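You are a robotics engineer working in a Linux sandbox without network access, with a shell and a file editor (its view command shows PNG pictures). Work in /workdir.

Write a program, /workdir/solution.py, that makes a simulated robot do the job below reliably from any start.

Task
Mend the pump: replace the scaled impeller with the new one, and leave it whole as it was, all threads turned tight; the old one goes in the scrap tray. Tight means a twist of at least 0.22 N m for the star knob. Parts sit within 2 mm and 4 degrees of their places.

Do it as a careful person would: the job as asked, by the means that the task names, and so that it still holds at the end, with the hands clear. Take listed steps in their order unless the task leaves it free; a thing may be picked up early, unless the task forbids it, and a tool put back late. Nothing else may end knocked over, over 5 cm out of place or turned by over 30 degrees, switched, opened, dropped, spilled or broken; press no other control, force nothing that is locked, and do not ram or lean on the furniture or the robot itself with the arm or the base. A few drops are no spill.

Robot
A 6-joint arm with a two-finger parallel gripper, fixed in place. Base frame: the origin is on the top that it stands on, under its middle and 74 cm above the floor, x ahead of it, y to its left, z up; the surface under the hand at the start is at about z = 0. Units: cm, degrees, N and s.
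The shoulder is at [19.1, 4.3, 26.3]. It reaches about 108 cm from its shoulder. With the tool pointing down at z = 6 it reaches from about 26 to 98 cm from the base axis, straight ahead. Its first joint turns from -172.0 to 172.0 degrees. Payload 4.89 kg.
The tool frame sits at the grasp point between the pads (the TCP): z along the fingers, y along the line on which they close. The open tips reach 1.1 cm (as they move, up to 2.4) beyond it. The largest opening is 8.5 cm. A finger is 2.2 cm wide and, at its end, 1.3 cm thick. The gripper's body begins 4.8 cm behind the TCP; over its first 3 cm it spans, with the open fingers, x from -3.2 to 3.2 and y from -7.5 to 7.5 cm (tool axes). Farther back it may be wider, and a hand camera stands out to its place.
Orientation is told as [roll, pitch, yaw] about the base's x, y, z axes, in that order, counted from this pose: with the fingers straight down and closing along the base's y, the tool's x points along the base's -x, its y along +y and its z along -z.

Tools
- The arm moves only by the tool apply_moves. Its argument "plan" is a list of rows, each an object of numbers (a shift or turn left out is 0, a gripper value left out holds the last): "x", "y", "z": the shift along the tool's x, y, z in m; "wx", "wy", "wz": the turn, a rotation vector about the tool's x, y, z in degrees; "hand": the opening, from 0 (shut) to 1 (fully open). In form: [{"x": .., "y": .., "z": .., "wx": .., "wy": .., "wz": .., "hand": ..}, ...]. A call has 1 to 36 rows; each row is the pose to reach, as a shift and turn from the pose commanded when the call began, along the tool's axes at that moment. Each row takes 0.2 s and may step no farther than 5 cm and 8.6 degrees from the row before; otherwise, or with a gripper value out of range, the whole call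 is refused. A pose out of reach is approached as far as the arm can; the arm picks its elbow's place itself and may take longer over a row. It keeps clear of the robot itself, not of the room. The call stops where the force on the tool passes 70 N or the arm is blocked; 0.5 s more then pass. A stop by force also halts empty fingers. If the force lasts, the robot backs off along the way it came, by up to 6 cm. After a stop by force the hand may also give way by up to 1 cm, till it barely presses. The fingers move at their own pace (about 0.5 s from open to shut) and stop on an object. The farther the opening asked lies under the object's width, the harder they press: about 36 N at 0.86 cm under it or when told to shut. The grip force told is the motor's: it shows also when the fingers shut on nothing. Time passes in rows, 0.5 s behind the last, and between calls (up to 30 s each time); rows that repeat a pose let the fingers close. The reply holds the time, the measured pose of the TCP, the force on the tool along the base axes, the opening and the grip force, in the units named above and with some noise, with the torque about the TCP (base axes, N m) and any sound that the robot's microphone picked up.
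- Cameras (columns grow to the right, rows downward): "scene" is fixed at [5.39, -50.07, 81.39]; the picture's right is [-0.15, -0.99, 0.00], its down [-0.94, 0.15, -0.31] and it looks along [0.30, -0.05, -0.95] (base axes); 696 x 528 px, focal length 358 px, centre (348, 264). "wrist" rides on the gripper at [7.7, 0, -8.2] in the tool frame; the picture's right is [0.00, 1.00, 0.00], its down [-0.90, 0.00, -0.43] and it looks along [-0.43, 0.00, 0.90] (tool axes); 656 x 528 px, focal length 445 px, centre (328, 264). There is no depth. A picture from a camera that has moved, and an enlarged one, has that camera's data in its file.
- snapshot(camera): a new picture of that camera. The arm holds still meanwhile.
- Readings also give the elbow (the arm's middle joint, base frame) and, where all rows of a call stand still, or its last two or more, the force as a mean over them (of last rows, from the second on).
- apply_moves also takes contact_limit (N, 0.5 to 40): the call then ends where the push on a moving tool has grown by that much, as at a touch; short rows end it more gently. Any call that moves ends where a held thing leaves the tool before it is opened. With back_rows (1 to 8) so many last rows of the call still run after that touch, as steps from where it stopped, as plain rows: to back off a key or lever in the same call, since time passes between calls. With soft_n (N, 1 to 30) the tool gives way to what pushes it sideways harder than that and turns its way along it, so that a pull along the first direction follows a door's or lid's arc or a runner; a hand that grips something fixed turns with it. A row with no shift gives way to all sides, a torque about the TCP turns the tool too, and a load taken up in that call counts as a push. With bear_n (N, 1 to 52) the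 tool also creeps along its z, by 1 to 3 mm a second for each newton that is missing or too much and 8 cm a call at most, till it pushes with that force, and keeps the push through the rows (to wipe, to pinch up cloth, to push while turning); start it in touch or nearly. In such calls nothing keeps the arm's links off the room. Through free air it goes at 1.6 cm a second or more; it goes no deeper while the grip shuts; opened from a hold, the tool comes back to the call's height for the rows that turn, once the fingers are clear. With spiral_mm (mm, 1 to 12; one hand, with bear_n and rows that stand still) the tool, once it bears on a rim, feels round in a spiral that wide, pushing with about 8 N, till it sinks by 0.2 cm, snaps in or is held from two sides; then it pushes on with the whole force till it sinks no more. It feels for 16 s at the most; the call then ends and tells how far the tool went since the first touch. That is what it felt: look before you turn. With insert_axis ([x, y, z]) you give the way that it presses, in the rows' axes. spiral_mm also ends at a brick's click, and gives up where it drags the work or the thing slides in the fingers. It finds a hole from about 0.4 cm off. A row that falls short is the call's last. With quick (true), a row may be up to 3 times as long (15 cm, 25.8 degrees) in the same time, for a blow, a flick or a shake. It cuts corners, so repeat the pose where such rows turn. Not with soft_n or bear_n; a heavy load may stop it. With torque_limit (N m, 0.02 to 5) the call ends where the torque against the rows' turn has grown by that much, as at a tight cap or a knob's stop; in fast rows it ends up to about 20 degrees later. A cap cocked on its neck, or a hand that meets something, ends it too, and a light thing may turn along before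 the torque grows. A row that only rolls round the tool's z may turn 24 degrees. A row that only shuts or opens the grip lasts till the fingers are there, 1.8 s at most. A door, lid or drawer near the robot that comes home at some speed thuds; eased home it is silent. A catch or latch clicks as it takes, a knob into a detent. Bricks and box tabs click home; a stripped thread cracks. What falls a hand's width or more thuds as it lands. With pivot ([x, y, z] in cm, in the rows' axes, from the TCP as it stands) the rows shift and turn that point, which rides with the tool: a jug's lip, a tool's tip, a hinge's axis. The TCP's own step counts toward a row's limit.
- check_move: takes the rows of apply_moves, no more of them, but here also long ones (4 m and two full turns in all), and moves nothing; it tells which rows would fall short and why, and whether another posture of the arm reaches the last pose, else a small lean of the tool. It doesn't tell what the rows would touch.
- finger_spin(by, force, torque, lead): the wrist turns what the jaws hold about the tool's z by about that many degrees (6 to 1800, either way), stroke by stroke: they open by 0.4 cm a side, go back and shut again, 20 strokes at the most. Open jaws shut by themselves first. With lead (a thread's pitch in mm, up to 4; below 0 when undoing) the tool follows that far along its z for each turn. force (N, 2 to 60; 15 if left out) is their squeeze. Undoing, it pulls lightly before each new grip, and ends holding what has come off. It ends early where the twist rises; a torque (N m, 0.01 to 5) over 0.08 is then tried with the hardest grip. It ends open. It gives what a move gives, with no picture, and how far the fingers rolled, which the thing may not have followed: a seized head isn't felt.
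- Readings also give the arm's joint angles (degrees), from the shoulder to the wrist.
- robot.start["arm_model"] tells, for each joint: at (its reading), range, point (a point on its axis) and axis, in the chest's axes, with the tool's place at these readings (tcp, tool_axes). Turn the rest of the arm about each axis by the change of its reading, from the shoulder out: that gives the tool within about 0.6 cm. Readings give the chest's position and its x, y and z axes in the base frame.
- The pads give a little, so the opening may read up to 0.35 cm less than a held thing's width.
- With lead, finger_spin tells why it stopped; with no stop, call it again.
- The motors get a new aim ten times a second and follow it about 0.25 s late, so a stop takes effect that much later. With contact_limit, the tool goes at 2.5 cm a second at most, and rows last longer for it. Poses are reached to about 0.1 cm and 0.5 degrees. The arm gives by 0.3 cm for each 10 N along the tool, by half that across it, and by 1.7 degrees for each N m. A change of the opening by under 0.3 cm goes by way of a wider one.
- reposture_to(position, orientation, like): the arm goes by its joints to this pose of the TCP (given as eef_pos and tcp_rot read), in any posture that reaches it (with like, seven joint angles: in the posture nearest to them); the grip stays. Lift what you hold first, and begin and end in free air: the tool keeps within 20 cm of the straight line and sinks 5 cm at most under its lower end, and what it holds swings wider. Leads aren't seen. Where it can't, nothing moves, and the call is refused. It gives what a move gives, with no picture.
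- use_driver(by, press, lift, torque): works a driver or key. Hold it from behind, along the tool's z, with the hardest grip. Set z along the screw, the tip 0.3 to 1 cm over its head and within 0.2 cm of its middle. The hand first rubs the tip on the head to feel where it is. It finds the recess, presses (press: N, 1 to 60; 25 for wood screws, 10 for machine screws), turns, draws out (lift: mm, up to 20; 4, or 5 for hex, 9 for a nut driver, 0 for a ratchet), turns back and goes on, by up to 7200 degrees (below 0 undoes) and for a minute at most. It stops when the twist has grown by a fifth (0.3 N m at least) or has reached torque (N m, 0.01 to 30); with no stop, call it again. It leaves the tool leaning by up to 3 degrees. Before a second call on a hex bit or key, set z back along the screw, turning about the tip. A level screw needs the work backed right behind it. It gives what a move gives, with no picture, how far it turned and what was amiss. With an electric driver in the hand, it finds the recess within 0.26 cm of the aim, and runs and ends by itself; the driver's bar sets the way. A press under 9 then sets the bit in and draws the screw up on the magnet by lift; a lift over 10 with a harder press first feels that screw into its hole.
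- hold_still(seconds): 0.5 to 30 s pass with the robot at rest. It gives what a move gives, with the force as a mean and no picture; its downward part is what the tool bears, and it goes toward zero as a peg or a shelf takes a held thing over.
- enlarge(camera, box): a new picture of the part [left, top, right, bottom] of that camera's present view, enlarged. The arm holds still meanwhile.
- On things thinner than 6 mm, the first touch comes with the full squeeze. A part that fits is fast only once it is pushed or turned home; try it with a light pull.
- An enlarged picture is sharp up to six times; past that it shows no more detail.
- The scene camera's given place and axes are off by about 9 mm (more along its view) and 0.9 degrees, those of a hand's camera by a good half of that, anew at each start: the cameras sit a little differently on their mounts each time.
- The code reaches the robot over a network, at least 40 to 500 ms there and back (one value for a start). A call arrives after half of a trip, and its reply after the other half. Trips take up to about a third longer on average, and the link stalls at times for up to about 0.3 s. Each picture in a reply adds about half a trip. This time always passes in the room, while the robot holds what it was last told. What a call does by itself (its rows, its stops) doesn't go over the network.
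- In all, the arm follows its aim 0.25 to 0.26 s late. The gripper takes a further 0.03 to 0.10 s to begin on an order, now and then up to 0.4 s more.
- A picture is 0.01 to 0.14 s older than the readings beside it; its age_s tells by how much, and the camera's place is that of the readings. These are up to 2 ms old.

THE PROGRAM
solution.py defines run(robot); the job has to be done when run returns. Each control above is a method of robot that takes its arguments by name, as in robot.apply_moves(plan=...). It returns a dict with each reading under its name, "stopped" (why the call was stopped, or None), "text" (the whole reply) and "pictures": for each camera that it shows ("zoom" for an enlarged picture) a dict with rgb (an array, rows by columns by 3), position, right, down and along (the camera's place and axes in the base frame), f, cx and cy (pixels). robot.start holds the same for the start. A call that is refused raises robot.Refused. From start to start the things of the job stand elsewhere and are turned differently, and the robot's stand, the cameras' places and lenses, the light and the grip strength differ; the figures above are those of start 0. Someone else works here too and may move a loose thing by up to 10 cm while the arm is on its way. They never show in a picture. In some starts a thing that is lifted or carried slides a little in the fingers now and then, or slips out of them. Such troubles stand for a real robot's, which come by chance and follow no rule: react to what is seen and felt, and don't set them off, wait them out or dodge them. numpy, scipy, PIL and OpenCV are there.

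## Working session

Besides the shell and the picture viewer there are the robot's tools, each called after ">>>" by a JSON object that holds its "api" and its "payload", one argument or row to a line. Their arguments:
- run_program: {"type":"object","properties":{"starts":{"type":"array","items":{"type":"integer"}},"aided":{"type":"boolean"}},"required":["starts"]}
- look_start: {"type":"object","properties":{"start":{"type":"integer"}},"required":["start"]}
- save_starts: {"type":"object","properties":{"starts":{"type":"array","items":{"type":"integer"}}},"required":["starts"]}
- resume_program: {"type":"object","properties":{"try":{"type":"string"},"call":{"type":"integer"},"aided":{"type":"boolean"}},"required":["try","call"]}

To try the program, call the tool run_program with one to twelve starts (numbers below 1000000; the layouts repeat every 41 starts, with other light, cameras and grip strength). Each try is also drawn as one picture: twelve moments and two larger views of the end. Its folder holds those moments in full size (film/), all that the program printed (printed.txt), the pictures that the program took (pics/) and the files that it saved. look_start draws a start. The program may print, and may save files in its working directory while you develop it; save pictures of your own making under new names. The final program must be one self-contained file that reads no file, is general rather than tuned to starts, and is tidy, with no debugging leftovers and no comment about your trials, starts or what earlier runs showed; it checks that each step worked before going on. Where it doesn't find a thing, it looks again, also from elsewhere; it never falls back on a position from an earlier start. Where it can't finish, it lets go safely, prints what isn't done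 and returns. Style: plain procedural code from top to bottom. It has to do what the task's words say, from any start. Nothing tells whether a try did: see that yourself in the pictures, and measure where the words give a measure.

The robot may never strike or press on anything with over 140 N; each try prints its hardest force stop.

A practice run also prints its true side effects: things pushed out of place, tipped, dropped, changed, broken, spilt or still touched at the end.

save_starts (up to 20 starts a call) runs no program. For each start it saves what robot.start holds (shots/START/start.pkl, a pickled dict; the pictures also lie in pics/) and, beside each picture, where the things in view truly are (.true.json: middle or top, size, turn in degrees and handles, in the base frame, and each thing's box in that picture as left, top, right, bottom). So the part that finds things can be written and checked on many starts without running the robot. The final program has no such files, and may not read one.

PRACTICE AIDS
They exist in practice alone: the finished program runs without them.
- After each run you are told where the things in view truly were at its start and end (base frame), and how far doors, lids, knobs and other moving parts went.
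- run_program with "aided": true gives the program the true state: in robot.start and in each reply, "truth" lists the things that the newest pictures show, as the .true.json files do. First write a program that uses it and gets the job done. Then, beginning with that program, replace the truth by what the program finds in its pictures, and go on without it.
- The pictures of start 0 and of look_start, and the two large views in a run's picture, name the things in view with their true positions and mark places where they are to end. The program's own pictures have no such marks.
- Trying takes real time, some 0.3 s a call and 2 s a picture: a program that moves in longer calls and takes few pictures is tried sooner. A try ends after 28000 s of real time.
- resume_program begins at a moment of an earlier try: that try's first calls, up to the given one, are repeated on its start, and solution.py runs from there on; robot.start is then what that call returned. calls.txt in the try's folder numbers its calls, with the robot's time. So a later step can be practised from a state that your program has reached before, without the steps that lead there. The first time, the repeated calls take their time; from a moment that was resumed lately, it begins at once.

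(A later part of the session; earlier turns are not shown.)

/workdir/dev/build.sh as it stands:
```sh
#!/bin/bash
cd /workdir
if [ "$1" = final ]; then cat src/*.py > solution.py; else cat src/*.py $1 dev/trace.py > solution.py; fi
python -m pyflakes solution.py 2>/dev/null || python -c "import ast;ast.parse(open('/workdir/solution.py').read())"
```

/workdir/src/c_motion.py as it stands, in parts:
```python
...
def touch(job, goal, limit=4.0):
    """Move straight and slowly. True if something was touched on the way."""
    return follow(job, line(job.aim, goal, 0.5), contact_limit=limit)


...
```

View /workdir/runs/030_start170/film.png

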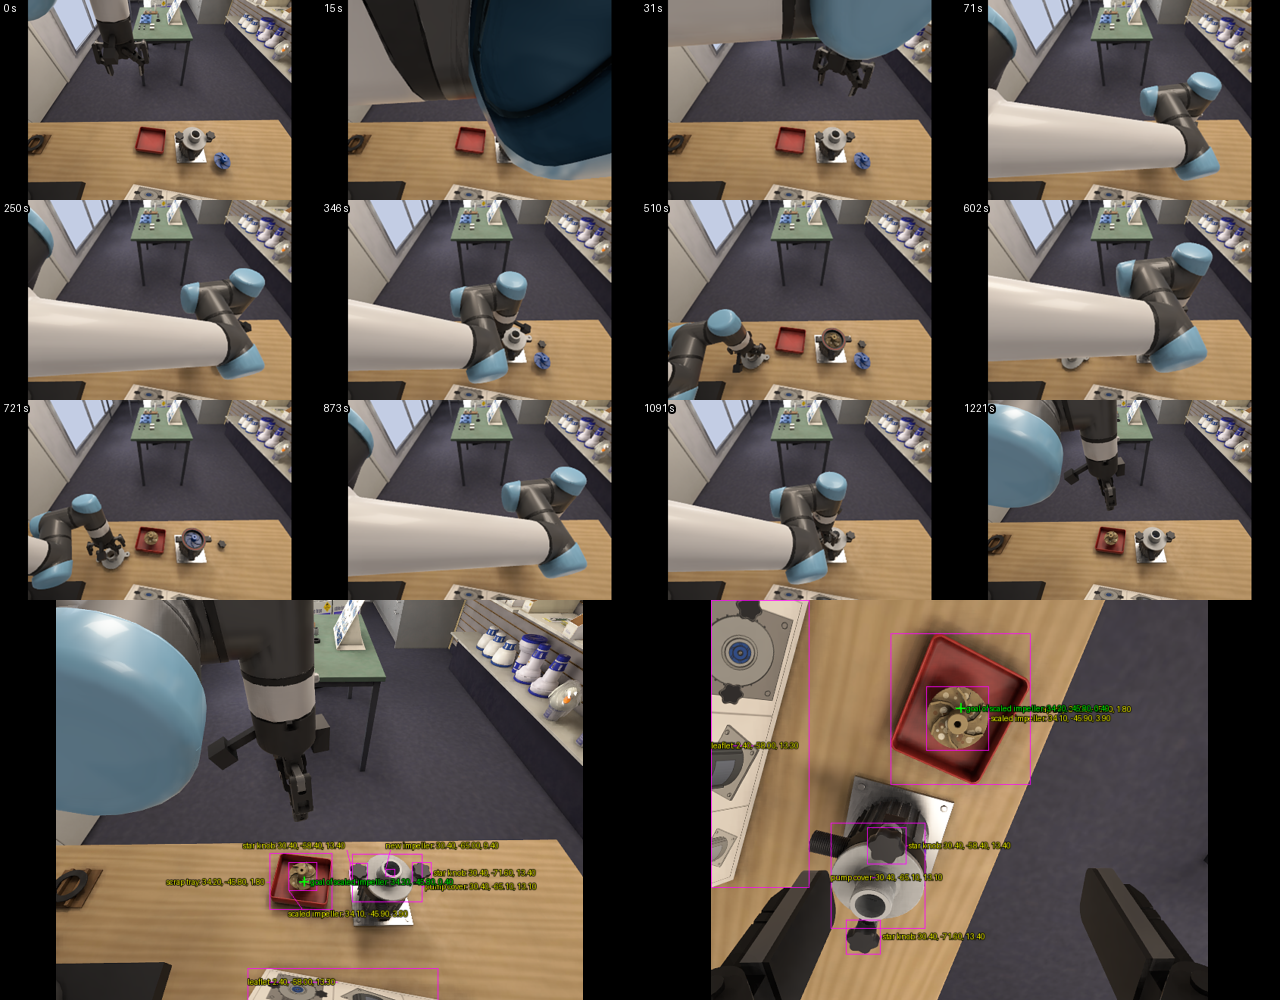

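```bash
cd /workdir; f=runs/030_start170/log.txt; sed -n 185,345p $f | grep -v "snaps" | sed -e 's/^ *//; s/contact_limit/cl/; s/stopped in row/STOP/; s/the force on the tool changed by as much.*/touch/; s/, / /g; s/ apply / /' | cut -c1-190
```

```text
#99 16  t551 [23.13 -77.73 17.62] [-0.1 0.2 0.2] F [-0.2 0.0 -1.1] Tz 0.01 w 4.41 j7 -87.4 
#100 1 {'cl': 5} t552 [23.26 -77.76 17.5] [-0.2 -0.2 -0.2] F [-0.2 -0.7 -0.6] Tz -0.02 w 4.41 j7 -87.1 
<spot new impeller 14 -> 0.93 q0.93 pose=(23.21 -77.82 0.14 y-0.0 t0.0@10)
#102 12 {'cl': 5} t556 [23.2 -77.78 11.47] [-0.1 -0.2 -0.1] F [-0.8 -0.8 -0.1] Tz -0.01 w 4.41 j7 -87.2 
<refit new impeller -> True q0.94 pose=(23.19 -77.85 0.12 y0.0 t0.0@-4)
#104 8 {'cl': 5} t559 [23.19 -77.88 7.55] [-0.1 -0.2 -0.1] F [-1.6 -0.9 0.2] Tz 0.0 w 4.41 j7 -87.2 
<refit new impeller -> True q0.96 pose=(23.17 -77.84 0.08 y0.0 t0.0@-6)
#106 1 {'cl': 5} t560 [23.17 -77.81 7.46] [0.2 0.3 -0.1] F [0.3 -0.3 -0.3] Tz 0.0 w 4.41 j7 -87.1 
#107 1  t562 [23.17 -77.83 7.49] [0.1 0.2 -0.1] F [0.0 0.0 0.8] Tz -0.01 w 2.17 j7 -87.1 
<take_hold new impeller 2.20 -> None 
#108 6 {'cl': 15} t564 [23.14 -77.82 9.93] [0.2 0.2 -0.1] F [0.6 -0.1 0.4] Tz -0.01 w 0.0 j7 -87.1 
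#109 1  t565 [23.14 -77.82 9.92] [0.1 0.2 -0.1] F [0.5 -0.1 0.4] Tz -0.02 w 3.21 j7 -87.1 
!draw_up RuntimeError('the new impeller has slipped out of the fingers')
!take RuntimeError('the new impeller has slipped out of the fingers')
!pick_up RuntimeError('the new impeller has slipped out of the fingers')
!fit_part RuntimeError('the new impeller has slipped out of the fingers')
>fit_part new impeller
>find new impeller
#110 10  t568 [23.14 -77.86 32.05] [0.2 0.2 -0.1] F [0.3 -0.8 0.1] Tz -0.01 w 8.51 j7 -87.1 
<sightings 28 [[0.99 (23.22 -77.87 0.17 y-0.0 t0.0@111)] [0.68 (23.65 -75.18 4.98 y-96.5 t123.4@-96)] [0.66 (25.31 -77.16 5.75 y-158.8 t137.8@-159)]]
#112 7  t574 [23.21 -77.9 18.73] [0.1 0.1 3.2] F [0.5 0.0 0.2] Tz -0.01 w 8.51 j7 -90.4 
<sightings 15 [[0.93 (23.19 -77.88 0.17 y-0.0 t0.0@6)] [0.59 (24.42 -79.62 5.77 y122.1 t137.0@123)] [0.58 (23.24 -80.87 1.06 y84.1 t62.4@84)]]
<spot new impeller 5 -> 0.93 q0.43 pose=(23.19 -77.88 0.17 y-0.0 t0.0@6)
<find new impeller -> None q0.43 pose=(23.19 -77.88 0.17 y-0.0 t0.0@6)
>pick_up new impeller
>take new impeller
<choose_grasp new impeller -> G(23.19 -77.88 7.57 y30.0 t0.0@6) w2.2 s0 
#114 7  t582 [23.24 -77.9 17.57] [-0.3 -0.2 29.8] F [-0.3 0.4 0.0] Tz -0.01 w 4.39 j7 -117.1 
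#115 1 {'cl': 5} t583 [23.22 -77.91 17.57] [-0.1 0.2 30.2] F [-0.1 0.4 -0.7] Tz 0.01 w 4.39 j7 -117.3 
<spot new impeller 14 -> 0.96 q0.96 pose=(23.17 -77.91 0.14 y0.0 t0.0@23)
#117 13 {'cl': 5} t587 [23.22 -77.83 11.57] [-0.1 0.1 30.1] F [0.0 0.9 0.7] Tz 0.0 w 4.39 j7 -117.3 
<refit new impeller -> True q0.95 pose=(23.16 -77.91 0.11 y0.0 t0.1@33)
#119 9 {'cl': 5} t590 [23.15 -77.95 7.48] [-0.1 0.1 30.1] F [-0.5 0.4 0.4] Tz 0.01 w 4.39 j7 -117.3 
<refit new impeller -> True q0.96 pose=(23.16 -77.94 0.09 y0.0 t0.1@35)
#121 1 {'cl': 5} t591 [23.14 -77.94 7.48] [-0.1 0.1 30.1] F [-0.7 -0.5 0.9] Tz 0.01 w 4.39 j7 -117.3 
#122 1  t593 [23.14 -77.93 7.51] [0.0 0.1 30.1] F [0.4 0.7 1.3] Tz 0.01 w 2.12 j7 -117.3 
<take_hold new impeller 2.20 -> None 
#123 6 {'cl': 15} t595 [23.23 -77.98 9.96] [-0.1 0.1 30.1] F [-0.6 0.4 -1.7] Tz 0.04 w 2.12 j7 -117.3 
<check_grip -> True q0.95 grasp=(0.07 -0.01 -7.40 y-30.1 t0.0@172) part=(23.29 -77.98 2.56 y0.0 t0.1@90)
<draw_up -> None 
<take -> None 
<pick_up -> None 
>insert 5.90 11.50
#125 30  t602 [30.38 -64.99 22.64] [0.1 0.2 -89.3] F [-0.7 0.3 -1.1] Tz 0.02 w 2.12 j7 8.7 
#126 1  t603 [30.38 -65.0 22.6] [0.1 0.3 -90.2] F [1.2 0.3 -0.6] Tz -0.01 w 2.12 j7 9.6 
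#127 7 {'cl': 4.0} t605 [30.41 -64.93 19.24] [0.1 0.2 -90.1] F [-0.2 0.2 -0.5] Tz 0.01 w 2.12 j7 9.6 
#128 1  t606 [30.41 -64.92 19.25] [0.1 0.2 -90.1] F [0.5 0.5 -0.9] Tz 0.0 w 2.12 j7 9.6 
<settle (30.39 -64.93 19.20 y-90.0 t0.0@-98) -> None hand=(30.41 -64.92 19.25 y-90.1 t0.2@-117)
#129 14 {'cl': 4} t610 [30.42 -64.94 13.42] [0.1 0.2 -90.1] F [0.4 0.5 1.2] Tz -0.02 w 2.12 j7 9.6 STOP 14: touch
<insert -> None 
#130 1  t611 [30.42 -64.94 13.41] [0.1 0.2 -90.1] F [0.0 -0.1 -0.1] Tz 0.01 w 3.78 j7 9.6 
#131 10 {'cl': 10} t613 [30.43 -64.92 17.91] [0.1 0.2 -90.1] F [-0.3 0.9 -0.4] Tz 0.01 w 3.78 j7 9.6 
<spot new impeller 8 -> 0.89 q0.89 pose=(30.36 -65.07 5.88 y-120.2 t0.0@131)
<fit_part -> None 
>fit_part cover
>pick_up cover
>take cover
<choose_grasp cover -> G(26.36 -27.99 4.59 y-3.5 t0.0@-73) w4.5 s0 
#133 20  t619 [26.2 -27.99 17.45] [-0.2 0.0 -3.7] F [0.4 -0.3 0.1] Tz 0.01 w 6.66 j7 -73.3 
#134 6 {'cl': 5} t621 [26.3 -28.02 14.53] [-0.1 0.0 -3.2] F [-0.3 0.0 0.8] Tz 0.02 w 6.66 j7 -73.6 
<spot cover 14 -> 0.92 q0.92 pose=(26.35 -28.00 -0.00 y86.4 t0.0@-84)
#136 12 {'cl': 5} t625 [26.34 -28.08 8.53] [-0.1 0.0 -3.2] F [0.1 0.4 0.5] Tz 0.05 w 6.66 j7 -73.6 
<refit cover -> False q0.00 pose=(26.35 -28.00 -0.00 y86.4 t0.0@-84)
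#138 13 {'cl': 10} t628 [26.3 -27.98 14.53] [-0.1 0.0 -3.2] F [0.8 0.4 0.4] Tz 0.03 w 6.66 j7 -73.6 
>find cover
#139 8  t631 [26.38 -27.98 31.97] [-0.1 0.0 -3.7] F [0.5 -0.7 0.1] Tz -0.02 w 8.52 j7 -73.0 
<sightings 16 [[0.86 (23.51 -18.64 -0.07 y-85.7 t0.2@-175)] [0.86 (23.51 -18.64 -0.07 y94.3 t0.2@-174)] [0.86 (23.51 -18.64 -0.08 y-85.6 t0.2@-171)]]
#141 6  t644 [23.52 -18.7 26.0] [-0.1 0.1 -17.8] F [0.1 -0.5 0.2] Tz -0.03 w 8.52 j7 -60.4 
<sightings 17 [[0.90 (23.48 -18.68 0.03 y94.2 t0.0@-94)] [0.90 (23.48 -18.68 0.03 y94.2 t0.0@-90)] [0.90 (23.48 -18.68 0.03 y94.2 t0.0@-83)]]
<spot cover 5 -> 0.90 q0.00 pose=(23.48 -18.68 0.03 y94.2 t0.0@-94)
<find cover -> None q0.00 pose=(23.48 -18.68 0.03 y94.2 t0.0@-94)
<choose_grasp cover -> G(23.84 -18.66 5.28 y4.2 t15.0@4) w4.5 s15 
#143 7  t660 [26.4 -18.44 17.76] [0.1 15.1 4.3] F [0.4 0.0 -1.0] Tz 0.0 w 6.63 j7 -62.1 
#144 6 {'cl': 5} t662 [26.41 -18.45 14.98] [0.1 15.0 4.2] F [0.6 0.5 0.5] Tz -0.02 w 6.63 j7 -62.1 
<spot cover 14 -> 0.83 q0.83 pose=(23.41 -18.67 0.02 y94.2 t0.0@-86)
#146 13 {'cl': 5} t666 [24.77 -18.56 9.12] [0.1 15.0 4.2] F [0.4 0.0 0.0] Tz -0.02 w 6.63 j7 -65.1 
<refit cover -> True q0.90 pose=(23.41 -18.70 0.01 y94.2 t0.0@-93)
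#148 9 {'cl': 5} t669 [23.73 -18.6 5.28] [0.1 15.0 4.2] F [-0.4 0.5 0.7] Tz -0.01 w 6.63 j7 -67.1 
<refit cover -> True q0.92 pose=(23.41 -18.67 0.00 y94.2 t0.0@-111)
#150 1 {'cl': 5} t671 [23.74 -18.6 5.29] [0.0 15.0 4.2] F [-0.9 0.1 -0.3] Tz 0.02 w 6.63 j7 -67.1 
#151 1  t672 [23.77 -18.69 5.31] [0.1 15.0 4.2] F [0.5 -0.3 -0.3] Tz 0.03 w 4.4 j7 -67.1 
<take_hold cover 4.45 -> None 
#152 6 {'cl': 15} t674 [23.77 -18.62 7.77] [0.1 15.0 4.2] F [0.5 0.1 -0.6] Tz -0.02 w 4.4 j7 -67.0 
<check_grip -> True q0.89 grasp=(1.12 -0.01 -5.17 y90.0 t15.0@180) part=(23.52 -18.64 2.49 y94.2 t0.0@-112)
<draw_up -> None 
<take -> None 
<pick_up -> None 
>insert 10.60 12.30
#154 26  t681 [30.7 -65.04 21.4] [-0.2 15.0 0.0] F [0.1 0.7 -0.7] Tz -0.04 w 4.35 j7 -74.7 
#155 8 {'cl': 4.0} t684 [30.68 -64.93 18.2] [-0.2 15.0 0.0] F [-0.8 0.5 0.8] Tz -0.02 w 4.35 j7 -74.8 STOP 8: touch
<check_grip -> True q0.50 grasp=(1.33 -0.02 -5.43 y89.9 t15.0@180) part=(30.56 -64.97 12.61 y90.0 t0.3@91)
#157 1  t688 [30.55 -65.03 18.2] [0.1 15.0 0.1] F [0.8 -0.6 -0.4] Tz 0.06 w 4.35 j7 -75.0 
#158 1  t689 [30.46 -64.98 18.22] [0.2 15.0 0.1] F [0.0 0.5 0.8] Tz -0.02 w 4.35 j7 -75.0 
<settle (30.51 -64.98 18.19 y0.2 t15.0@-0) -> None hand=(30.46 -64.98 18.22 y0.1 t15.0@-1)
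#159 6 {'cl': 4} t690 [30.49 -65.02 18.19] [0.1 15.0 0.1] F [-0.3 -0.3 0.3] Tz 0.05 w 4.35 j7 -75.0 STOP 2: touch
<check_grip -> True q0.51 grasp=(1.32 -0.02 -5.42 y89.8 t15.0@180) part=(30.36 -65.03 12.61 y89.9 t0.0@-117)
#161 6 {'cl': 12} t694 [30.49 -64.97 18.18] [0.2 15.0 0.1] F [0.8 -1.0 0.3] Tz 0.0 w 4.35 j7 -75.0 STOP 3: touch
<check_grip -> False q0.50 grasp=(1.32 -0.02 -5.42 y89.8 t15.0@180) part=(30.36 -64.97 12.60 y89.8 t0.1@-93)
#163 3 {'bear_n': 10 'spiral_mm': 4 'insert_axis': [-0.25881904510252074 -0.0033717103525370893 0.9659199415383855]} t707 [29.97 -64.48 17.36] [-5.8 14.9 -0.8] F [0.3 0.4 -0.6] Tz -0.01 w 4.
!insert RuntimeError('the cover does not go into its place')
!fit_part RuntimeError('the cover does not go into its place')
#164 6 {'cl': 20} t709 [29.97 -64.43 19.75] [-5.7 14.9 -0.7] F [0.4 1.0 -1.5] Tz -0.01 w 4.35 j7 -75.5 
>park
<parking_place cover -> [26.38 -27.99 0.0] 
#165 16  t714 [26.49 -27.92 21.51] [0.0 14.8 15.0] F [0.3 -0.7 -1.5] Tz 0.02 w 4.35 j7 -80.5 
<carry_over [26.38 -27.99 0.0] -> (26.38 -27.99 0.00 y104.8 t0.0@-165) 
<is_bare [26.38 -27.99 0.0] 6.80 -> True 
#167 2  t716 [26.56 -27.93 14.62] [0.0 15.0 14.9] F [0.1 0.2 -0.9] Tz -0.05 w 4.35 j7 -80.2 
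#168 21 {'cl': 4.0} t721 [26.43 -28.01 5.51] [0.0 15.1 14.8] F [-0.3 -0.6 -0.7] Tz -0.04 w 4.35 j7 -80.4 STOP 21: touch
#169 1  t722 [26.42 -28.01 5.51] [0.0 15.1 14.8] F [0.2 -0.7 0.1] Tz -0.02 w 5.99 j7 -80.4 
#170 13 {'cl': 10} t725 [27.91 -27.57 11.29] [-0.1 15.1 14.9] F [-0.1 0.0 -0.1] Tz -0.01 w 5.99 j7 -77.8 
<sightings 2 [[0.88 (26.23 -28.09 0.02 y99.3 t0.1@-9)] [0.51 (26.24 -28.22 0.09 y-79.6 t5.1@-68)]]
<spot cover 8 -> 0.88 q0.59 pose=(26.23 -28.09 0.02 y99.3 t0.1@-9)
<set_down (26.38 -27.99 0.00 y104.8 t0.0@-165) -> True 
<park -> None 
>fit_part cover
>pick_up cover
>take cover
<choose_grasp cover -> G(26.24 -28.09 4.62 y9.3 t0.1@-9) w4.5 s0 
#172 7  t741 [26.36 -28.15 17.79] [0.0 -0.1 9.6] F [-0.1 0.1 -0.4] Tz -0.02 w 6.7 j7 -86.5 
#173 7 {'cl': 5} t743 [26.28 -28.14 14.67] [0.0 0.0 9.6] F [-0.6 -0.2 0.7] Tz 0.0 w 6.7 j7 -86.6 
<spot cover 14 -> 0.92 q0.92 pose=(26.26 -28.04 -0.01 y99.3 t0.1@-9)
#175 13 {'cl': 5} t747 [26.29 -28.1 8.58] [0.0 0.0 9.1] F [-1.1 0.7 0.2] Tz 0.01 w 6.7 j7 -86.0 
<refit cover -> True q0.83 pose=(26.26 -28.06 0.01 y99.3 t0.0@-11)
#177 8 {'cl': 5} t750 [26.25 -28.04 4.66] [0.0 0.0 9.1] F [-0.1 -0.4 0.2] Tz -0.01 w 6.7 j7 -86.1 
<refit cover -> True q0.87 pose=(26.26 -28.05 0.01 y99.3 t0.0@-15)
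#179 1 {'cl': 5} t752 [26.25 -28.03 4.66] [0.0 0.0 9.1] F [-0.4 0.2 0.1] Tz 0.01 w 6.7 j7 -86.1 
#180 1  t753 [26.24 -27.97 4.67] [0.2 0.0 9.4] F [0.0 0.2 -0.1] Tz 0.0 w 4.39 j7 -86.4 
<take_hold cover 4.45 -> None 
#181 6 {'cl': 15} t755 [26.23 -28.01 7.07] [0.1 0.0 9.4] F [-0.1 -0.5 -1.0] Tz -0.03 w 4.39 j7 -86.4 
<check_grip -> True q0.83 grasp=(0.04 -0.02 -4.65 y89.6 t0.2@80) part=(26.28 -28.01 2.42 y99.0 t0.1@78)
<draw_up -> None 
<take -> None 
<pick_up -> None 
```

```bash
cd /workdir; f=runs/030_start165/log.txt; (sed -n 125,175p $f; echo ......; sed -n 305,365p $f) | grep -v "snaps" | sed -e 's/^ *//; s/contact_limit/cl/; s/stopped in row/STOP/; s/the force on the tool changed by as much.*/touch/; s/, / /g; s/ apply / /' | cut -c1-190; dev/L 030_start164 ">scrap" 40 190
```

```text
#70 1 {'cl': 5} t522 [30.42 -64.92 15.21] [-0.1 0.1 -0.1] F [-0.4 1.1 0.8] Tz 0.02 w 6.64 j7 -80.3 
#71 1  t523 [30.43 -64.92 15.23] [-0.1 0.1 0.3] F [-0.1 0.0 -0.7] Tz 0.0 w 4.42 j7 -80.8 
<take_hold cover 4.45 -> None 
#72 6 {'cl': 15} t526 [30.34 -65.0 17.69] [-0.2 0.1 0.3] F [0.3 0.1 -1.3] Tz 0.01 w 4.42 j7 -80.8 
<check_grip -> True q0.76 grasp=(-0.06 -0.00 -4.59 y89.6 t0.2@-141) part=(30.27 -65.02 13.10 y89.9 t0.1@110)
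<draw_up -> None 
<take -> None 
>park
<parking_place cover -> [30.49 -24.99 0.0] 
#74 18  t530 [32.35 -57.47 19.93] [-0.3 0.1 3.7] F [0.8 0.3 0.4] Tz 0.01 w 0.0 j7 -81.2 STOP 7: the held thing left the tool; the commanded pose is now the measured one
#75 1  t531 [32.28 -57.5 19.86] [-0.3 0.1 3.6] F [0.0 0.2 -0.1] Tz 0.04 w 5.44 j7 -81.2 
!carry_over RuntimeError('the cover has slipped out of the fingers')
!park RuntimeError('the cover has slipped out of the fingers')
!put_aside RuntimeError('the cover has slipped out of the fingers')
>put_aside cover
>find cover
#76 6  t534 [32.34 -57.53 31.93] [0.0 0.2 3.6] F [-0.1 -0.7 0.6] Tz 0.01 w 8.48 j7 -81.2 
<sightings 6 [[0.78 (30.54 -62.86 12.42 y91.3 t2.2@-75)] [0.78 (30.54 -62.86 12.42 y91.3 t2.2@-75)] [0.77 (30.54 -62.86 12.42 y-88.7 t2.2@-75)]]
#78 6  t566 [30.51 -63.11 38.5] [0.1 -0.2 10.0] F [-0.5 0.0 0.4] Tz 0.0 w 8.48 j7 -90.3 
<sightings 17 [[0.83 (30.55 -62.86 12.46 y-88.5 t2.3@-77)] [0.83 (30.55 -62.86 12.46 y91.5 t2.3@-77)] [0.83 (30.55 -62.86 12.46 y91.5 t2.3@-77)]]
<spot cover 5 -> 0.83 q0.28 pose=(30.55 -62.86 12.46 y-88.5 t2.3@-77)
<find cover -> None q0.28 pose=(30.55 -62.86 12.46 y-88.5 t2.3@-77)
>take cover
<choose_grasp cover -> G(30.59 -63.04 17.06 y1.5 t2.3@-77) w4.5 s0 
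#80 6  t579 [30.6 -63.47 27.02] [2.5 0.3 1.6] F [0.6 0.1 -0.1] Tz 0.0 w 6.63 j7 -81.8 
#81 1 {'cl': 5} t580 [30.61 -63.45 27.04] [2.5 0.3 1.6] F [-0.2 -0.1 0.5] Tz 0.03 w 6.63 j7 -81.8 
<spot cover 14 -> 0.84 q0.84 pose=(30.54 -62.84 12.45 y-88.5 t2.4@-75)
#83 13 {'cl': 5} t585 [30.69 -63.19 21.2] [2.2 0.6 1.6] F [0.4 0.0 0.0] Tz 0.03 w 6.63 j7 -81.6 
<refit cover -> True q0.79 pose=(30.50 -62.87 12.44 y-88.5 t2.4@-76)
#85 9 {'cl': 5} t588 [30.44 -62.99 16.97] [2.2 0.6 1.6] F [0.4 0.0 0.2] Tz 0.0 w 6.63 j7 -81.7 
<refit cover -> True q0.79 pose=(30.50 -62.86 12.45 y-88.5 t2.4@-72)
#87 1 {'cl': 5} t591 [30.6 -63.04 16.99] [2.2 0.6 1.6] F [-0.3 -0.1 0.0] Tz 0.02 w 6.63 j7 -81.6 
#88 1  t593 [30.6 -63.03 17.01] [2.1 0.6 1.6] F [-0.4 0.2 0.6] Tz 0.04 w 4.4 j7 -81.6 
<take_hold cover 4.45 -> None 
#89 6 {'cl': 15} t595 [30.53 -63.1 19.55] [2.2 0.6 1.6] F [0.2 -0.2 -0.5] Tz -0.01 w 4.4 j7 -81.6 
<check_grip -> True q0.77 grasp=(-0.10 -0.00 -4.57 y-90.1 t0.2@-74) part=(30.37 -62.93 14.99 y-88.5 t2.5@-73)
<draw_up -> None 
<take -> None 
>park
<parking_place cover -> [30.49 -24.99 0.0] 
#91 17  t601 [30.69 -24.95 20.03] [0.1 0.3 14.7] F [0.1 0.3 -0.8] Tz -0.02 w 4.4 j7 -82.3 
<carry_over [30.49 -24.99 0.0] -> (30.49 -24.99 0.00 y-75.1 t0.0@-59) 
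<is_bare [30.49 -24.99 0.0] 6.80 -> True 
......
<spot star knob 14 -> 0.83 q0.83 pose=(37.60 -48.13 -0.19 y120.3 t0.0@179)
#164 13 {'cl': 5} t766 [37.56 -48.1 6.48] [0.3 0.1 30.2] F [-0.4 0.9 -0.7] Tz 0.03 w 5.73 j7 -100.4 
<refit star knob -> True q0.86 pose=(37.58 -48.14 -0.13 y-179.8 t0.0@-165)
#166 8 {'cl': 5} t769 [37.54 -48.25 2.7] [0.3 0.1 30.2] F [0.5 -0.2 0.0] Tz 0.03 w 5.73 j7 -100.4 
<refit star knob -> True q0.82 pose=(37.55 -48.15 -0.06 y-179.9 t0.0@105)
#168 1 {'cl': 5} t772 [37.57 -48.27 2.78] [-0.3 -0.2 30.2] F [-0.2 -0.7 -0.3] Tz 0.01 w 5.73 j7 -100.6 
#169 1  t773 [37.57 -48.25 2.77] [-0.2 -0.1 30.2] F [0.4 0.5 0.2] Tz 0.0 w 3.51 j7 -100.5 
<take_hold star knob 3.50 -> None 
#170 6 {'cl': 15} t775 [37.43 -48.31 5.36] [-0.2 -0.1 30.2] F [-1.0 0.5 0.6] Tz 0.01 w 3.51 j7 -100.7 
<check_grip -> True q0.80 grasp=(-0.03 -0.04 -2.77 y152.4 t0.2@-62) part=(37.43 -48.37 2.59 y-177.4 t0.0@64)
<draw_up -> None 
<take -> None 
<pick_up -> None 
>insert 12.60 13.00
#172 30  t783 [30.78 -71.03 20.38] [-0.5 -0.2 -87.9] F [0.8 0.0 -0.2] Tz 0.03 w 3.51 j7 7.0 
#173 2  t785 [30.58 -71.45 20.43] [0.0 -0.1 -90.0] F [0.0 -0.5 0.0] Tz -0.02 w 3.51 j7 8.8 
#174 9 {'cl': 4.0} t787 [30.53 -71.67 16.07] [-0.1 -0.1 -90.0] F [0.1 0.5 -0.1] Tz 0.01 w 3.51 j7 8.7 
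#175 1  t789 [30.51 -71.66 15.99] [-0.1 -0.1 -90.0] F [-0.1 0.0 -0.4] Tz -0.01 w 3.51 j7 8.7 
#176 1  t790 [30.52 -71.67 16.13] [-0.1 0.0 -90.0] F [0.1 -0.1 -1.1] Tz 0.0 w 3.51 j7 8.7 
#177 1  t791 [30.59 -71.53 15.99] [-0.1 -0.1 -90.0] F [-0.5 -1.0 0.4] Tz 0.0 w 3.51 j7 8.8 
#178 1  t792 [30.46 -71.65 16.12] [-0.1 0.0 -90.0] F [-0.1 0.8 -1.2] Tz 0.01 w 3.51 j7 8.6 
#179 1  t793 [30.58 -71.53 16.1] [-0.1 -0.1 -90.0] F [-0.2 0.3 -0.4] Tz -0.02 w 3.51 j7 8.8 
<settle (30.54 -71.62 16.07 y-90.0 t0.2@28) -> None hand=(30.58 -71.53 16.10 y-90.0 t0.1@45)
#180 4 {'cl': 4} t795 [30.42 -71.59 15.51] [-0.1 -0.1 -90.0] F [-3.1 -1.5 1.1] Tz 0.03 w 3.51 j7 8.7 STOP 4: touch
<insert -> None 
#181 finge 0 {'by': 1800 'force': 30 'lead': 1.0 'torque': 0.35} t859 [30.35 -71.54 15.33] [-0.8 -0.4 129.7] F [0.1 -0.4 -0.3] Tz 0.02 w 5.1 j7 148.7 fingers rolled: 1040.0 | strokes: 7
<refit star knob 0.10 0.40 -> False q0.36 pose=(30.37 -71.56 12.74 y0.0 t0.0@0)
#183 10 {'cl': 10} t863 [30.29 -71.68 19.82] [-0.9 -0.4 129.7] F [1.0 0.2 -0.6] Tz 0.0 w 5.1 j7 148.7 
!screw_on RuntimeError('a star knob is not on its stud')
>screw_on star knob
>find star knob
#184 6  t865 [30.45 -71.43 31.96] [0.3 0.1 130.0] F [1.0 -0.7 0.0] Tz 0.03 w 8.53 j7 148.7 
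<sightings 2 [[0.81 (30.44 -71.52 11.98 y99.6 t0.0@-105)] [0.77 (30.50 -71.58 12.22 y99.7 t0.0@122)]]
#186 4  t869 [30.34 -71.49 25.09] [0.2 -0.1 129.1] F [-0.9 -0.1 0.4] Tz -0.04 w 8.53 j7 149.5 
<sightings 2 [[0.80 (30.44 -71.52 12.06 y99.4 t0.0@-143)] [0.79 (30.46 -71.54 12.13 y99.4 t0.0@179)]]
<spot star knob 5 -> 0.80 q0.79 pose=(30.44 -71.52 12.06 y99.4 t0.0@-143)
<find star knob -> None q0.79 pose=(30.44 -71.52 12.06 y99.4 t0.0@-143)
#188 30  t879 [30.46 -71.54 20.1] [0.2 -0.1 -89.7] F [-0.4 0.2 -0.8] Tz -0.01 w 5.11 j7 8.4 
<refit star knob 0.10 0.40 -> True q0.78 pose=(30.49 -71.60 12.28 y98.8 t0.0@119)
#190 10 {'cl': 5} t883 [30.53 -71.65 15.17] [0.0 0.1 -111.4] F [-0.7 0.6 0.1] Tz -0.03 w 5.11 j7 30.1 
<refit star knob 0.10 0.40 -> True q0.70 pose=(30.45 -71.61 12.26 y159.4 t0.0@134)
#192 1  t885 [30.43 -71.68 15.16] [0.1 0.1 -111.4] F [0.9 1.0 0.4] Tz 0.0 w 5.11 j7 30.0 
#193 finge 0 {'by': 1800 'force': 30 'lead': 1.0 'torque': 0.35} t950 [30.38 -71.55 15.0] [-0.4 0.0 128.3] F [-0.1 0.4 -1.2] Tz 0.0 w 5.11 j7 150.2 fingers rolled: 1020.0 | strokes: 7
<refit star knob 0.10 0.40 -> True q0.85 pose=(30.51 -71.58 12.01 y158.5 t0.0@134)
#195 1  t952 [30.43 -71.65 14.76] [0.0 -0.2 128.3] F [0.6 -0.3 -0.2] Tz -0.03 w 5.11 j7 150.4 
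#196 finge 0 {'by': 1800 'force': 30 'lead': 1.0 'torque': 0.35} t977 [30.42 -71.57 14.8] [0.0 0.0 -123.5] F [0.0 0.0 -0.1] Tz 0.01 w 5.11 j7 42.1 fingers rolled: 110.0 | strokes: 3 | stoppe
<refit star knob 0.10 0.40 -> True q0.81 pose=(30.49 -71.58 11.94 y-154.0 t0.0@159)
#198 1  t979 [30.51 -71.54 14.69] [-0.1 0.0 -123.5] F [0.0 -1.0 0.3] Tz 0.0 w 5.11 j7 42.2 
#199 finge 0 {'by': 1800 'force': 30 'lead': 1.0 'torque': 0.35} t992 [30.46 -71.48 14.75] [-0.1 0.1 -125.0] F [0.8 0.5 -0.2] Tz -0.01 w 5.11 j7 43.7 fingers rolled: 0.0 | strokes: 2 | stopp
>scrap scaled impeller
>take scaled impeller
<choose_grasp scaled impeller -> G(30.45 -64.93 13.30 y0.2 t0.0@0) w2.2 s0 
#81 15  t555 [30.34 -65.07 23.35] [0.3 0.0 -0.3] F [-0.8 0.0 -0.1] Tz 0.0 w 4.42 j7 -80.4 
#82 1 {'cl': 5} t556 [30.33 -65.07 23.35] [0.3 -0.1 0.2] F [0.9 -0.2 0.3] Tz -0.02 w 4.42 j7 -80.9 
<sightings 5 [[0.64 (30.42 -64.96 6.13 y90.2 t0.0@-13)] [0.62 (30.40 -64.96 6.18 y90.2 t0.0@-14)] [0.53 (32.08 -64.65 10.17 y-165.7 t43.5@-167)]]
<spot scaled impeller 14 -> 0.63 q0.62 pose=(30.44 -64.96 6.08 y90.2 t0.0@-15)
#84 12 {'cl': 5} t570 [30.41 -64.93 17.43] [-0.1 -0.2 0.2] F [-0.3 0.4 -1.3] Tz -0.01 w 4.42 j7 -80.8 
<refit scaled impeller -> True q0.76 pose=(30.36 -64.93 6.12 y90.2 t0.0@32)
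#86 8 {'cl': 5} t573 [30.42 -64.96 13.58] [-0.1 -0.2 0.2] F [0.6 0.2 0.0] Tz -0.06 w 4.4 j7 -80.8 
<refit scaled impeller -> True q0.82 pose=(30.35 -64.91 6.11 y90.2 t0.0@37)
#88 1 {'cl': 5} t574 [30.31 -64.89 13.53] [-0.1 -0.2 0.2] F [-0.4 0.2 1.9] Tz 0.0 w 4.46 j7 -80.9 
#89 1  t576 [30.31 -64.89 13.54] [-0.2 -0.2 0.2] F [0.0 -0.7 0.8] Tz 0.0 w 2.22 j7 -80.9 
<take_hold scaled impeller 2.20 -> None 
#90 6 {'cl': 15} t577 [30.35 -64.93 16.04] [-0.1 -0.2 0.2] F [0.2 0.2 -0.7] Tz -0.01 w 2.22 j7 -80.9 
<check_grip -> True q0.81 grasp=(-0.05 0.03 -7.47 y90.0 t0.3@-42) part=(30.33 -64.91 8.57 y90.2 t0.1@-81)
<draw_up -> None 
<take -> None 
#92 11  t581 [31.44 -46.55 22.7] [-0.1 -0.2 0.2] F [-0.8 0.2 -0.7] Tz 0.0 w 2.22 j7 -76.3 
<carry_over [31.46 -46.49 0.4] -> (31.46 -46.49 0.40 y90.0 t0.0@138) 
<sightings 1 [[0.96 (30.45 -47.18 -0.03 y173.2 t0.0@-7)]]
<spot scrap tray 14 -> 0.96 q0.21 pose=(30.45 -47.18 -0.03 y173.2 t0.0@-7)
#94 2  t582 [31.56 -46.54 16.87] [-0.2 -0.2 0.2] F [-0.1 0.0 -1.1] Tz -0.01 w 2.22 j7 -76.1 
#95 20 {'cl': 4.0} t587 [31.48 -46.51 8.04] [-0.1 -0.2 -0.3] F [0.0 1.3 0.5] Tz 0.0 w 2.22 j7 -75.7 STOP 20: touch
#96 1  t588 [31.48 -46.51 8.04] [-0.1 -0.2 -0.3] F [0.2 -0.5 0.4] Tz 0.01 w 3.82 j7 -75.7 
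#97 10 {'cl': 10} t591 [31.43 -46.42 12.51] [-0.1 -0.2 -0.3] F [0.2 0.0 0.3] Tz 0.01 w 3.82 j7 -75.7 
<spot scaled impeller 8 -> 0.81 q0.81 pose=(31.55 -46.45 0.60 y89.7 t0.0@179)
<set_down (31.46 -46.49 0.40 y90.0 t0.0@138) -> True 
<scrap -> None 
>fit_part new impeller
>pick_up new impeller
>take new impeller
<choose_grasp new impeller -> G(15.67 -74.04 7.51 y-15.0 t0.0@114) w2.2 s0 
#99 17  t596 [15.74 -74.13 17.55] [0.2 0.2 -15.0] F [0.4 -0.1 -1.2] Tz 0.01 w 4.43 j7 -77.8 
#100 1 {'cl': 5} t597 [15.71 -74.05 17.46] [0.1 0.2 -15.0] F [-0.1 0.6 -0.1] Tz 0.03 w 4.43 j7 -77.8 
<spot new impeller 14 -> 0.89 q0.89 pose=(15.60 -74.07 0.11 y-0.0 t0.0@141)
#102 12 {'cl': 5} t601 [15.64 -74.06 11.49] [-0.2 0.0 -15.0] F [0.5 0.3 0.9] Tz -0.03 w 4.43 j7 -77.9 
<refit new impeller -> True q0.88 pose=(15.60 -74.06 0.09 y-0.0 t0.0@109)
#104 9 {'cl': 5} t604 [15.64 -74.1 7.49] [-0.2 0.0 -15.0] F [1.1 0.2 0.2] Tz -0.02 w 4.43 j7 -77.9 
<refit new impeller -> True q0.83 pose=(15.62 -74.04 0.09 y-0.0 t0.0@78)
```

```bash
cd /workdir; dev/build.sh final; python -m pyflakes solution.py; wc -l solution.py; awk 'length>120' solution.py; grep -n "print(\|open(\|import \|truth\|trial\|debug\|TODO" solution.py; cp solution.py keep/final_v6.py; cp -r src src_v6; md5sum solution.py
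```

```text
1446 solution.py
7:from contextlib import suppress
8:from types import SimpleNamespace
10:import cv2
11:import numpy as np
12:from scipy.ndimage import distance_transform_edt
13:from scipy.optimize import least_squares
14:from scipy.spatial.transform import Rotation
1442:            print(f"Stopped, because {error}. Not done: {'; '.join(words for words, _, _ in steps[index:])}.")
1445:        print("The pump is mended.")
d14117c779f32c87e82cb0da303b02b5  solution.py
python3.13: No module named pyflakes
```

>>> {"api": "run_program", "payload": {
  "starts": [40,172,173,174,175,176,177,178,179,180,181,182]
}}

```text
start 40: the program ran to its end; ended at 1145 s after 221 calls; force stops 0; side effects: none; picture: runs/031_start40/film.png
truly, at the start (base frame, cm): new impeller middle [70.1, 22.4, 3.5], turned 13.0 degrees; pump cover middle [55.0, 30.5, 13.1], turned 180.0 degrees; star knob middle [61.6, 30.5, 13.3], turned 180.0 degrees; star knob middle [48.4, 30.5, 13.3], turned 180.0 degrees; scaled impeller middle [55.0, 30.5, 9.4], turned 180.0 degrees; pump scrap top [36.2, 15.1, 0.4], turned 143.0 degrees; scrap tray middle [36.2, 15.1, 1.8], turned 143.0 degrees
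truly, at the end (base frame, cm): pump cover middle [55.1, 30.5, 13.1], turned 180.0 degrees; star knob middle [61.6, 30.5, 13.3], turned 116.0 degrees; star knob middle [48.4, 30.5, 13.3], turned 173.0 degrees; scaled impeller middle [35.9, 15.5, 3.9], turned 165.0 degrees; scrap tray middle [36.2, 15.1, 1.8], turned 143.0 degrees; leaflet middle [55.0, -6.9, 13.3], turned 180.0 degrees
The pump is mended.

start 172: the program ran to its end; ended at 1130 s after 214 calls; force stops 0; side effects: none; picture: runs/031_start172/film.png
truly, at the start (base frame, cm): new impeller middle [21.7, -82.1, 3.5], turned -28.0 degrees; pump cover middle [30.4, -65.0, 13.1], turned 90.0 degrees; star knob middle [30.4, -71.6, 13.4], turned 90.0 degrees; star knob middle [30.4, -58.4, 13.4], turned 90.0 degrees; scaled impeller middle [30.4, -65.0, 9.4], turned 90.0 degrees; pump scrap top [20.3, -50.7, 0.4], turned 92.0 degrees; scrap tray middle [20.3, -50.7, 1.8], turned 92.0 degrees
truly, at the end (base frame, cm): new impeller middle [30.4, -65.0, 9.4], turned -102.0 degrees; pump cover middle [30.3, -65.0, 13.1], turned 90.0 degrees; star knob middle [30.4, -71.6, 13.4], turned 86.0 degrees; star knob middle [30.4, -58.4, 13.4], turned 24.0 degrees; scaled impeller middle [20.0, -50.6, 3.9], turned 75.0 degrees; scrap tray middle [20.3, -50.7, 1.8], turned 92.0 degrees; leaflet middle [-5.8, -62.1, 13.3], turned 83.0 degrees
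The pump is mended.

start 173: the program ran to its end; ended at 1061 s after 205 calls; force stops 0; side effects: none; picture: runs/031_start173/film.png
truly, at the start (base frame, cm): new impeller middle [72.5, 7.7, 3.5], turned 144.0 degrees; pump cover middle [50.0, 20.5, 13.1], turned 180.0 degrees; star knob middle [56.6, 20.5, 13.3], turned 180.0 degrees; star knob middle [43.4, 20.5, 13.3], turned 180.0 degrees; scaled impeller middle [50.0, 20.5, 9.4], turned 180.0 degrees; pump scrap top [30.0, 23.1, 0.4], turned -147.0 degrees; scrap tray middle [30.0, 23.1, 1.8], turned -147.0 degrees
truly, at the end (base frame, cm): pump cover middle [49.9, 20.5, 13.1], turned 180.0 degrees; star knob middle [56.6, 20.5, 13.3], turned -144.0 degrees; star knob middle [43.4, 20.5, 13.3], turned 171.0 degrees; scaled impeller middle [30.0, 23.0, 3.9], turned -166.0 degrees; pump scrap top [30.0, 23.1, 0.4], turned -147.0 degrees; scrap tray middle [30.0, 23.1, 1.8], turned -147.0 degrees; leaflet middle [38.5, -6.7, 13.3], turned -175.0 degrees
The pump is mended.

start 174: the program ran to its end; ended at 1062 s after 209 calls; force stops 0; side effects: none; picture: runs/031_start174/film.png
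truly, at the start (base frame, cm): new impeller middle [68.8, 6.2, 3.5], turned 161.0 degrees; pump cover middle [50.0, 30.5, 13.1], turned -180.0 degrees; star knob middle [56.6, 30.5, 13.3], turned -180.0 degrees; star knob middle [43.4, 30.5, 13.3], turned -180.0 degrees; pump scrap top [33.1, 28.2, 0.4], turned -175.0 degrees; leaflet middle [39.5, -3.1, 13.3], turned -173.0 degrees
truly, at the end (base frame, cm): new impeller middle [50.1, 30.5, 9.4], turned 131.0 degrees; pump cover middle [50.1, 30.6, 13.1], turned -180.0 degrees; star knob middle [56.6, 30.5, 13.3], turned -127.0 degrees; star knob middle [43.4, 30.5, 13.3], turned 54.0 degrees; scaled impeller middle [33.1, 28.3, 3.9], turned 180.0 degrees; pump scrap top [33.1, 28.2, 0.4], turned -175.0 degrees; scrap tray middle [33.1, 28.2, 1.8], turned -175.0 degrees; leaflet middle [39.5, -3.1, 13.3], turned -173.0 degrees
The pump is mended.

start 175: the program ran to its end; ended at 1189 s after 228 calls; force stops 0; side effects: none; picture: runs/031_start175/film.png
truly, at the start (base frame, cm): new impeller middle [17.4, -84.1, 3.5], turned 153.0 degrees; pump cover middle [30.5, -65.0, 13.1], turned 90.0 degrees; star knob middle [30.5, -71.6, 13.4], turned 90.0 degrees; star knob middle [30.5, -58.4, 13.4], turned 90.0 degrees; scaled impeller middle [30.5, -65.0, 9.4], turned 90.0 degrees; pump scrap top [25.2, -39.6, 0.4], turned 61.0 degrees; scrap tray middle [25.2, -39.6, 1.8], turned 61.0 degrees
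truly, at the end (base frame, cm): new impeller middle [30.5, -65.1, 9.4], turned 77.0 degrees; pump cover middle [30.5, -65.1, 13.1], turned 90.0 degrees; star knob middle [30.5, -71.6, 13.4], turned 142.0 degrees; star knob middle [30.5, -58.4, 13.4], turned 88.0 degrees; scaled impeller middle [25.0, -39.0, 3.9], turned 90.0 degrees; pump scrap top [25.2, -39.6, 0.4], turned 61.0 degrees; scrap tray middle [25.2, -39.6, 1.8], turned 61.0 degrees
The pump is mended.

start 176: the program ran to its end; ended at 1176 s after 213 calls; force stops 0; side effects: none; picture: runs/031_start176/film.png
truly, at the start (base frame, cm): new impeller middle [65.5, 18.3, 3.5], turned 148.0 degrees; pump cover middle [50.0, 25.5, 13.1], turned 180.0 degrees; star knob middle [56.6, 25.5, 13.3], turned 180.0 degrees; star knob middle [43.4, 25.5, 13.3], turned 180.0 degrees; scaled impeller middle [50.0, 25.5, 9.4], turned 180.0 degrees; pump scrap top [34.7, 27.5, 0.4], turned -170.0 degrees; leaflet middle [64.0, -6.0, 13.3], turned -173.0 degrees; scrap tray middle [34.7, 27.5, 1.8], turned -170.0 degrees
truly, at the end (base frame, cm): new impeller middle [50.0, 25.4, 9.4], turned 73.0 degrees; pump cover middle [50.0, 25.4, 13.1], turned 180.0 degrees; star knob middle [56.6, 25.5, 13.3], turned -146.0 degrees; star knob middle [43.4, 25.5, 13.3], turned -63.0 degrees; scaled impeller middle [34.6, 28.0, 3.9], turned -179.0 degrees; pump scrap top [34.7, 27.5, 0.4], turned -170.0 degrees; scrap tray middle [34.7, 27.5, 1.8], turned -170.0 degrees
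The pump is mended.

start 177: the program ran to its end; ended at 1154 s after 208 calls; force stops 0; side effects: none; picture: runs/031_start177/film.png
truly, at the start (base frame, cm): new impeller middle [83.5, 14.4, 3.5], turned 103.0 degrees; pump cover middle [55.0, 25.5, 13.1], turned -180.0 degrees; star knob middle [61.6, 25.5, 13.3], turned -180.0 degrees; star knob middle [48.4, 25.5, 13.3], turned -180.0 degrees; pump scrap top [38.6, 17.1, 0.4], turned 170.0 degrees; leaflet middle [45.3, -4.1, 13.3], turned 175.0 degrees; scrap tray middle [38.6, 17.1, 1.8], turned 170.0 degrees
truly, at the end (base frame, cm): new impeller middle [55.0, 25.6, 9.4], turned 133.0 degrees; pump cover middle [55.0, 25.5, 13.1], turned 180.0 degrees; star knob middle [61.6, 25.5, 13.3], turned -132.0 degrees; star knob middle [48.4, 25.5, 13.3], turned -69.0 degrees; scaled impeller middle [38.7, 16.8, 3.9], turned 56.0 degrees; pump scrap top [38.6, 17.1, 0.4], turned 170.0 degrees; scrap tray middle [38.6, 17.1, 1.8], turned 170.0 degrees; leaflet middle [45.3, -4.1, 13.3], turned 175.0 degrees
The pump is mended.

start 178: the program ran to its end; ended at 1136 s after 216 calls; force stops 0; side effects: none; picture: runs/031_start178/film.png
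truly, at the start (base frame, cm): new impeller middle [50.0, 16.0, 3.5], turned -175.0 degrees; pump cover middle [50.0, 30.5, 13.1], turned 180.0 degrees; star knob middle [56.6, 30.5, 13.3], turned 180.0 degrees; star knob middle [43.4, 30.5, 13.3], turned 180.0 degrees; pump scrap top [35.0, 20.4, 0.4], turned -173.0 degrees; leaflet middle [56.2, -7.3, 13.3], turned -177.0 degrees
truly, at the end (base frame, cm): new impeller middle [50.0, 30.5, 9.4], turned 96.0 degrees; pump cover middle [50.0, 30.5, 13.1], turned 180.0 degrees; star knob middle [56.6, 30.5, 13.3], turned 120.0 degrees; star knob middle [43.4, 30.5, 13.3], turned 156.0 degrees; scaled impeller middle [35.1, 20.4, 3.9], turned 180.0 degrees; scrap tray middle [35.0, 20.4, 1.8], turned -173.0 degrees; leaflet middle [56.2, -7.3, 13.3], turned -177.0 degrees
The pump is mended.

start 179: the program ran to its end; ended at 1052 s after 211 calls; force stops 0; side effects: none; picture: runs/031_start179/film.png
truly, at the start (base frame, cm): new impeller middle [71.1, 32.0, 3.5], turned -149.0 degrees; pump cover middle [50.0, 25.5, 13.1], turned -180.0 degrees; star knob middle [56.6, 25.5, 13.3], turned -180.0 degrees; star knob middle [43.4, 25.5, 13.3], turned -180.0 degrees; scaled impeller middle [50.0, 25.5, 9.4], turned 180.0 degrees; pump scrap top [37.0, 8.9, 0.4], turned -144.0 degrees; leaflet middle [46.1, -12.5, 13.3], turned -179.0 degrees; scrap tray middle [37.0, 8.9, 1.8], turned -144.0 degrees
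truly, at the end (base frame, cm): pump cover middle [49.9, 25.5, 13.1], turned 179.0 degrees; star knob middle [56.6, 25.5, 13.3], turned 115.0 degrees; star knob middle [43.4, 25.5, 13.3], turned 107.0 degrees; scaled impeller middle [37.3, 8.7, 3.9], turned 152.0 degrees; pump scrap top [37.0, 8.9, 0.4], turned -144.0 degrees; scrap tray middle [37.0, 8.9, 1.8], turned -144.0 degrees; leaflet middle [46.1, -12.5, 13.3], turned -179.0 degrees
The pump is mended.

start 180: the program ran to its end; ended at 1100 s after 215 calls; force stops 0; side effects: none; picture: runs/031_start180/film.png
truly, at the start (base frame, cm): new impeller middle [28.2, -77.8, 3.5], turned -82.0 degrees; pump cover middle [25.5, -60.0, 13.1], turned 90.0 degrees; star knob middle [25.5, -66.6, 13.4], turned 90.0 degrees; star knob middle [25.5, -53.4, 13.4], turned 90.0 degrees; scaled impeller middle [25.5, -60.0, 9.4], turned 90.0 degrees; pump scrap top [14.6, -44.1, 0.4], turned 121.0 degrees; leaflet middle [-13.7, -65.5, 13.3], turned 93.0 degrees
truly, at the end (base frame, cm): new impeller middle [25.5, -60.0, 9.4], turned -171.0 degrees; pump cover middle [25.5, -60.0, 13.1], turned 90.0 degrees; star knob middle [25.5, -66.6, 13.4], turned -110.0 degrees; star knob middle [25.5, -53.4, 13.4], turned 150.0 degrees; scaled impeller middle [14.3, -43.4, 3.9], turned 75.0 degrees; pump scrap top [14.6, -44.1, 0.4], turned 121.0 degrees; scrap tray middle [14.6, -44.1, 1.8], turned 121.0 degrees; leaflet middle [-13.7, -65.5, 13.3], turned 93.0 degrees
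The pump is mended.

start 181: the program ran to its end; ended at 1077 s after 209 calls; force stops 0; side effects: none; picture: runs/031_start181/film.png
truly, at the start (base frame, cm): new impeller middle [65.6, 11.0, 3.5], turned 114.0 degrees; pump cover middle [50.0, 20.5, 13.1], turned 180.0 degrees; star knob middle [56.6, 20.5, 13.3], turned 180.0 degrees; star knob middle [43.4, 20.5, 13.3], turned 180.0 degrees; scaled impeller middle [50.0, 20.5, 9.4], turned 180.0 degrees; pump scrap top [28.7, 22.2, 0.4], turned 160.0 degrees; leaflet middle [41.4, -11.2, 13.3], turned -180.0 degrees
truly, at the end (base frame, cm): pump cover middle [49.9, 20.5, 13.1], turned 180.0 degrees; star knob middle [56.6, 20.5, 13.3], turned -126.0 degrees; star knob middle [43.4, 20.5, 13.3], turned -65.0 degrees; scaled impeller middle [28.7, 22.2, 3.9], turned -162.0 degrees; pump scrap top [28.7, 22.2, 0.4], turned 160.0 degrees; scrap tray middle [28.7, 22.2, 1.8], turned 160.0 degrees; leaflet middle [41.4, -11.2, 13.3], turned -180.0 degrees
The pump is mended.

start 182: the program ran to its end; ended at 1126 s after 220 calls; force stops 0; side effects: none; picture: runs/031_start182/film.png
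truly, at the start (base frame, cm): new impeller middle [30.1, -54.9, 3.5], turned -115.0 degrees; pump cover middle [30.4, -40.0, 13.1], turned 90.0 degrees; star knob middle [30.4, -46.6, 13.4], turned 90.0 degrees; star knob middle [30.4, -33.4, 13.4], turned 90.0 degrees; scaled impeller middle [30.4, -40.0, 9.4], turned 90.0 degrees; pump scrap top [27.7, -20.5, 0.4], turned 64.0 degrees
truly, at the end (base frame, cm): new impeller middle [30.5, -40.0, 9.4], turned 156.0 degrees; pump cover middle [30.5, -40.0, 13.1], turned 90.0 degrees; star knob middle [30.4, -46.6, 13.4], turned -56.0 degrees; star knob middle [30.4, -33.4, 13.4], turned 80.0 degrees; scaled impeller middle [27.7, -20.7, 3.9], turned 90.0 degrees; pump scrap top [27.7, -20.5, 0.4], turned 64.0 degrees; scrap tray middle [27.7, -20.5, 1.8], turned 64.0 degrees; leaflet middle [1.7, -43.4, 13.3], turned 78.0 degrees
The pump is mended.
```

```bash
cd /workdir; ls runs/031_start40 runs/031_start40/film; ls runs/031_start40/pics | wc -l; head -12 runs/031_start40/calls.txt | cut -c1-220; grep -n "finger_spin" runs/031_start40/calls.txt | cut -c1-260; cat dev/show.py
```

```text
runs/031_start40:
calls.txt
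film
film.png
pics
printed.txt
solution.py

runs/031_start40/film:
00_0s.png
01_17s.png
02_35s.png
03_69s.png
04_225s.png
05_290s.png
06_467s.png
07_551s.png
08_655s.png
09_789s.png
10_1010s.png
11_1145s.png
144
1 0.2 s snapshot
2 4.4 s enlarge
3 6.2 s enlarge
4 8.4 s enlarge
5 17.0 s apply_moves
6 18.3 s apply_moves
7 18.6 s snapshot
8 23.9 s apply_moves
9 24.3 s snapshot
10 29.4 s apply_moves
11 29.7 s snapshot
12 34.9 s apply_moves
24:24 148.3 s finger_spin
27:27 224.4 s finger_spin
30:30 257.2 s finger_spin
47:47 358.8 s finger_spin
50:50 433.9 s finger_spin
53:53 467.2 s finger_spin
170:170 788.5 s finger_spin
173:173 852.3 s finger_spin
176:176 888.8 s finger_spin
179:179 903.2 s finger_spin
201:201 1009.8 s finger_spin
204:204 1075.3 s finger_spin
207:207 1112.4 s finger_spin
210:210 1126.5 s finger_spin
import sys; sys.path.insert(0,'/workdir/dev')
from lib import *
ims=[]
for a in sys.argv[2:]:
    run,ks=a.split(':')
    for k in ks.split(','):
        job,view=state(run,int(k)); im=view['picture']['rgb'].copy(); cv2.putText(im,f'{run[4:]} w{k}',(5,20),0,0.7,(255,255,0),2); ims.append(im)
grid(ims,int(sys.argv[1]),'/tmp/m.png',W=min(656,1920//int(sys.argv[1])))
```

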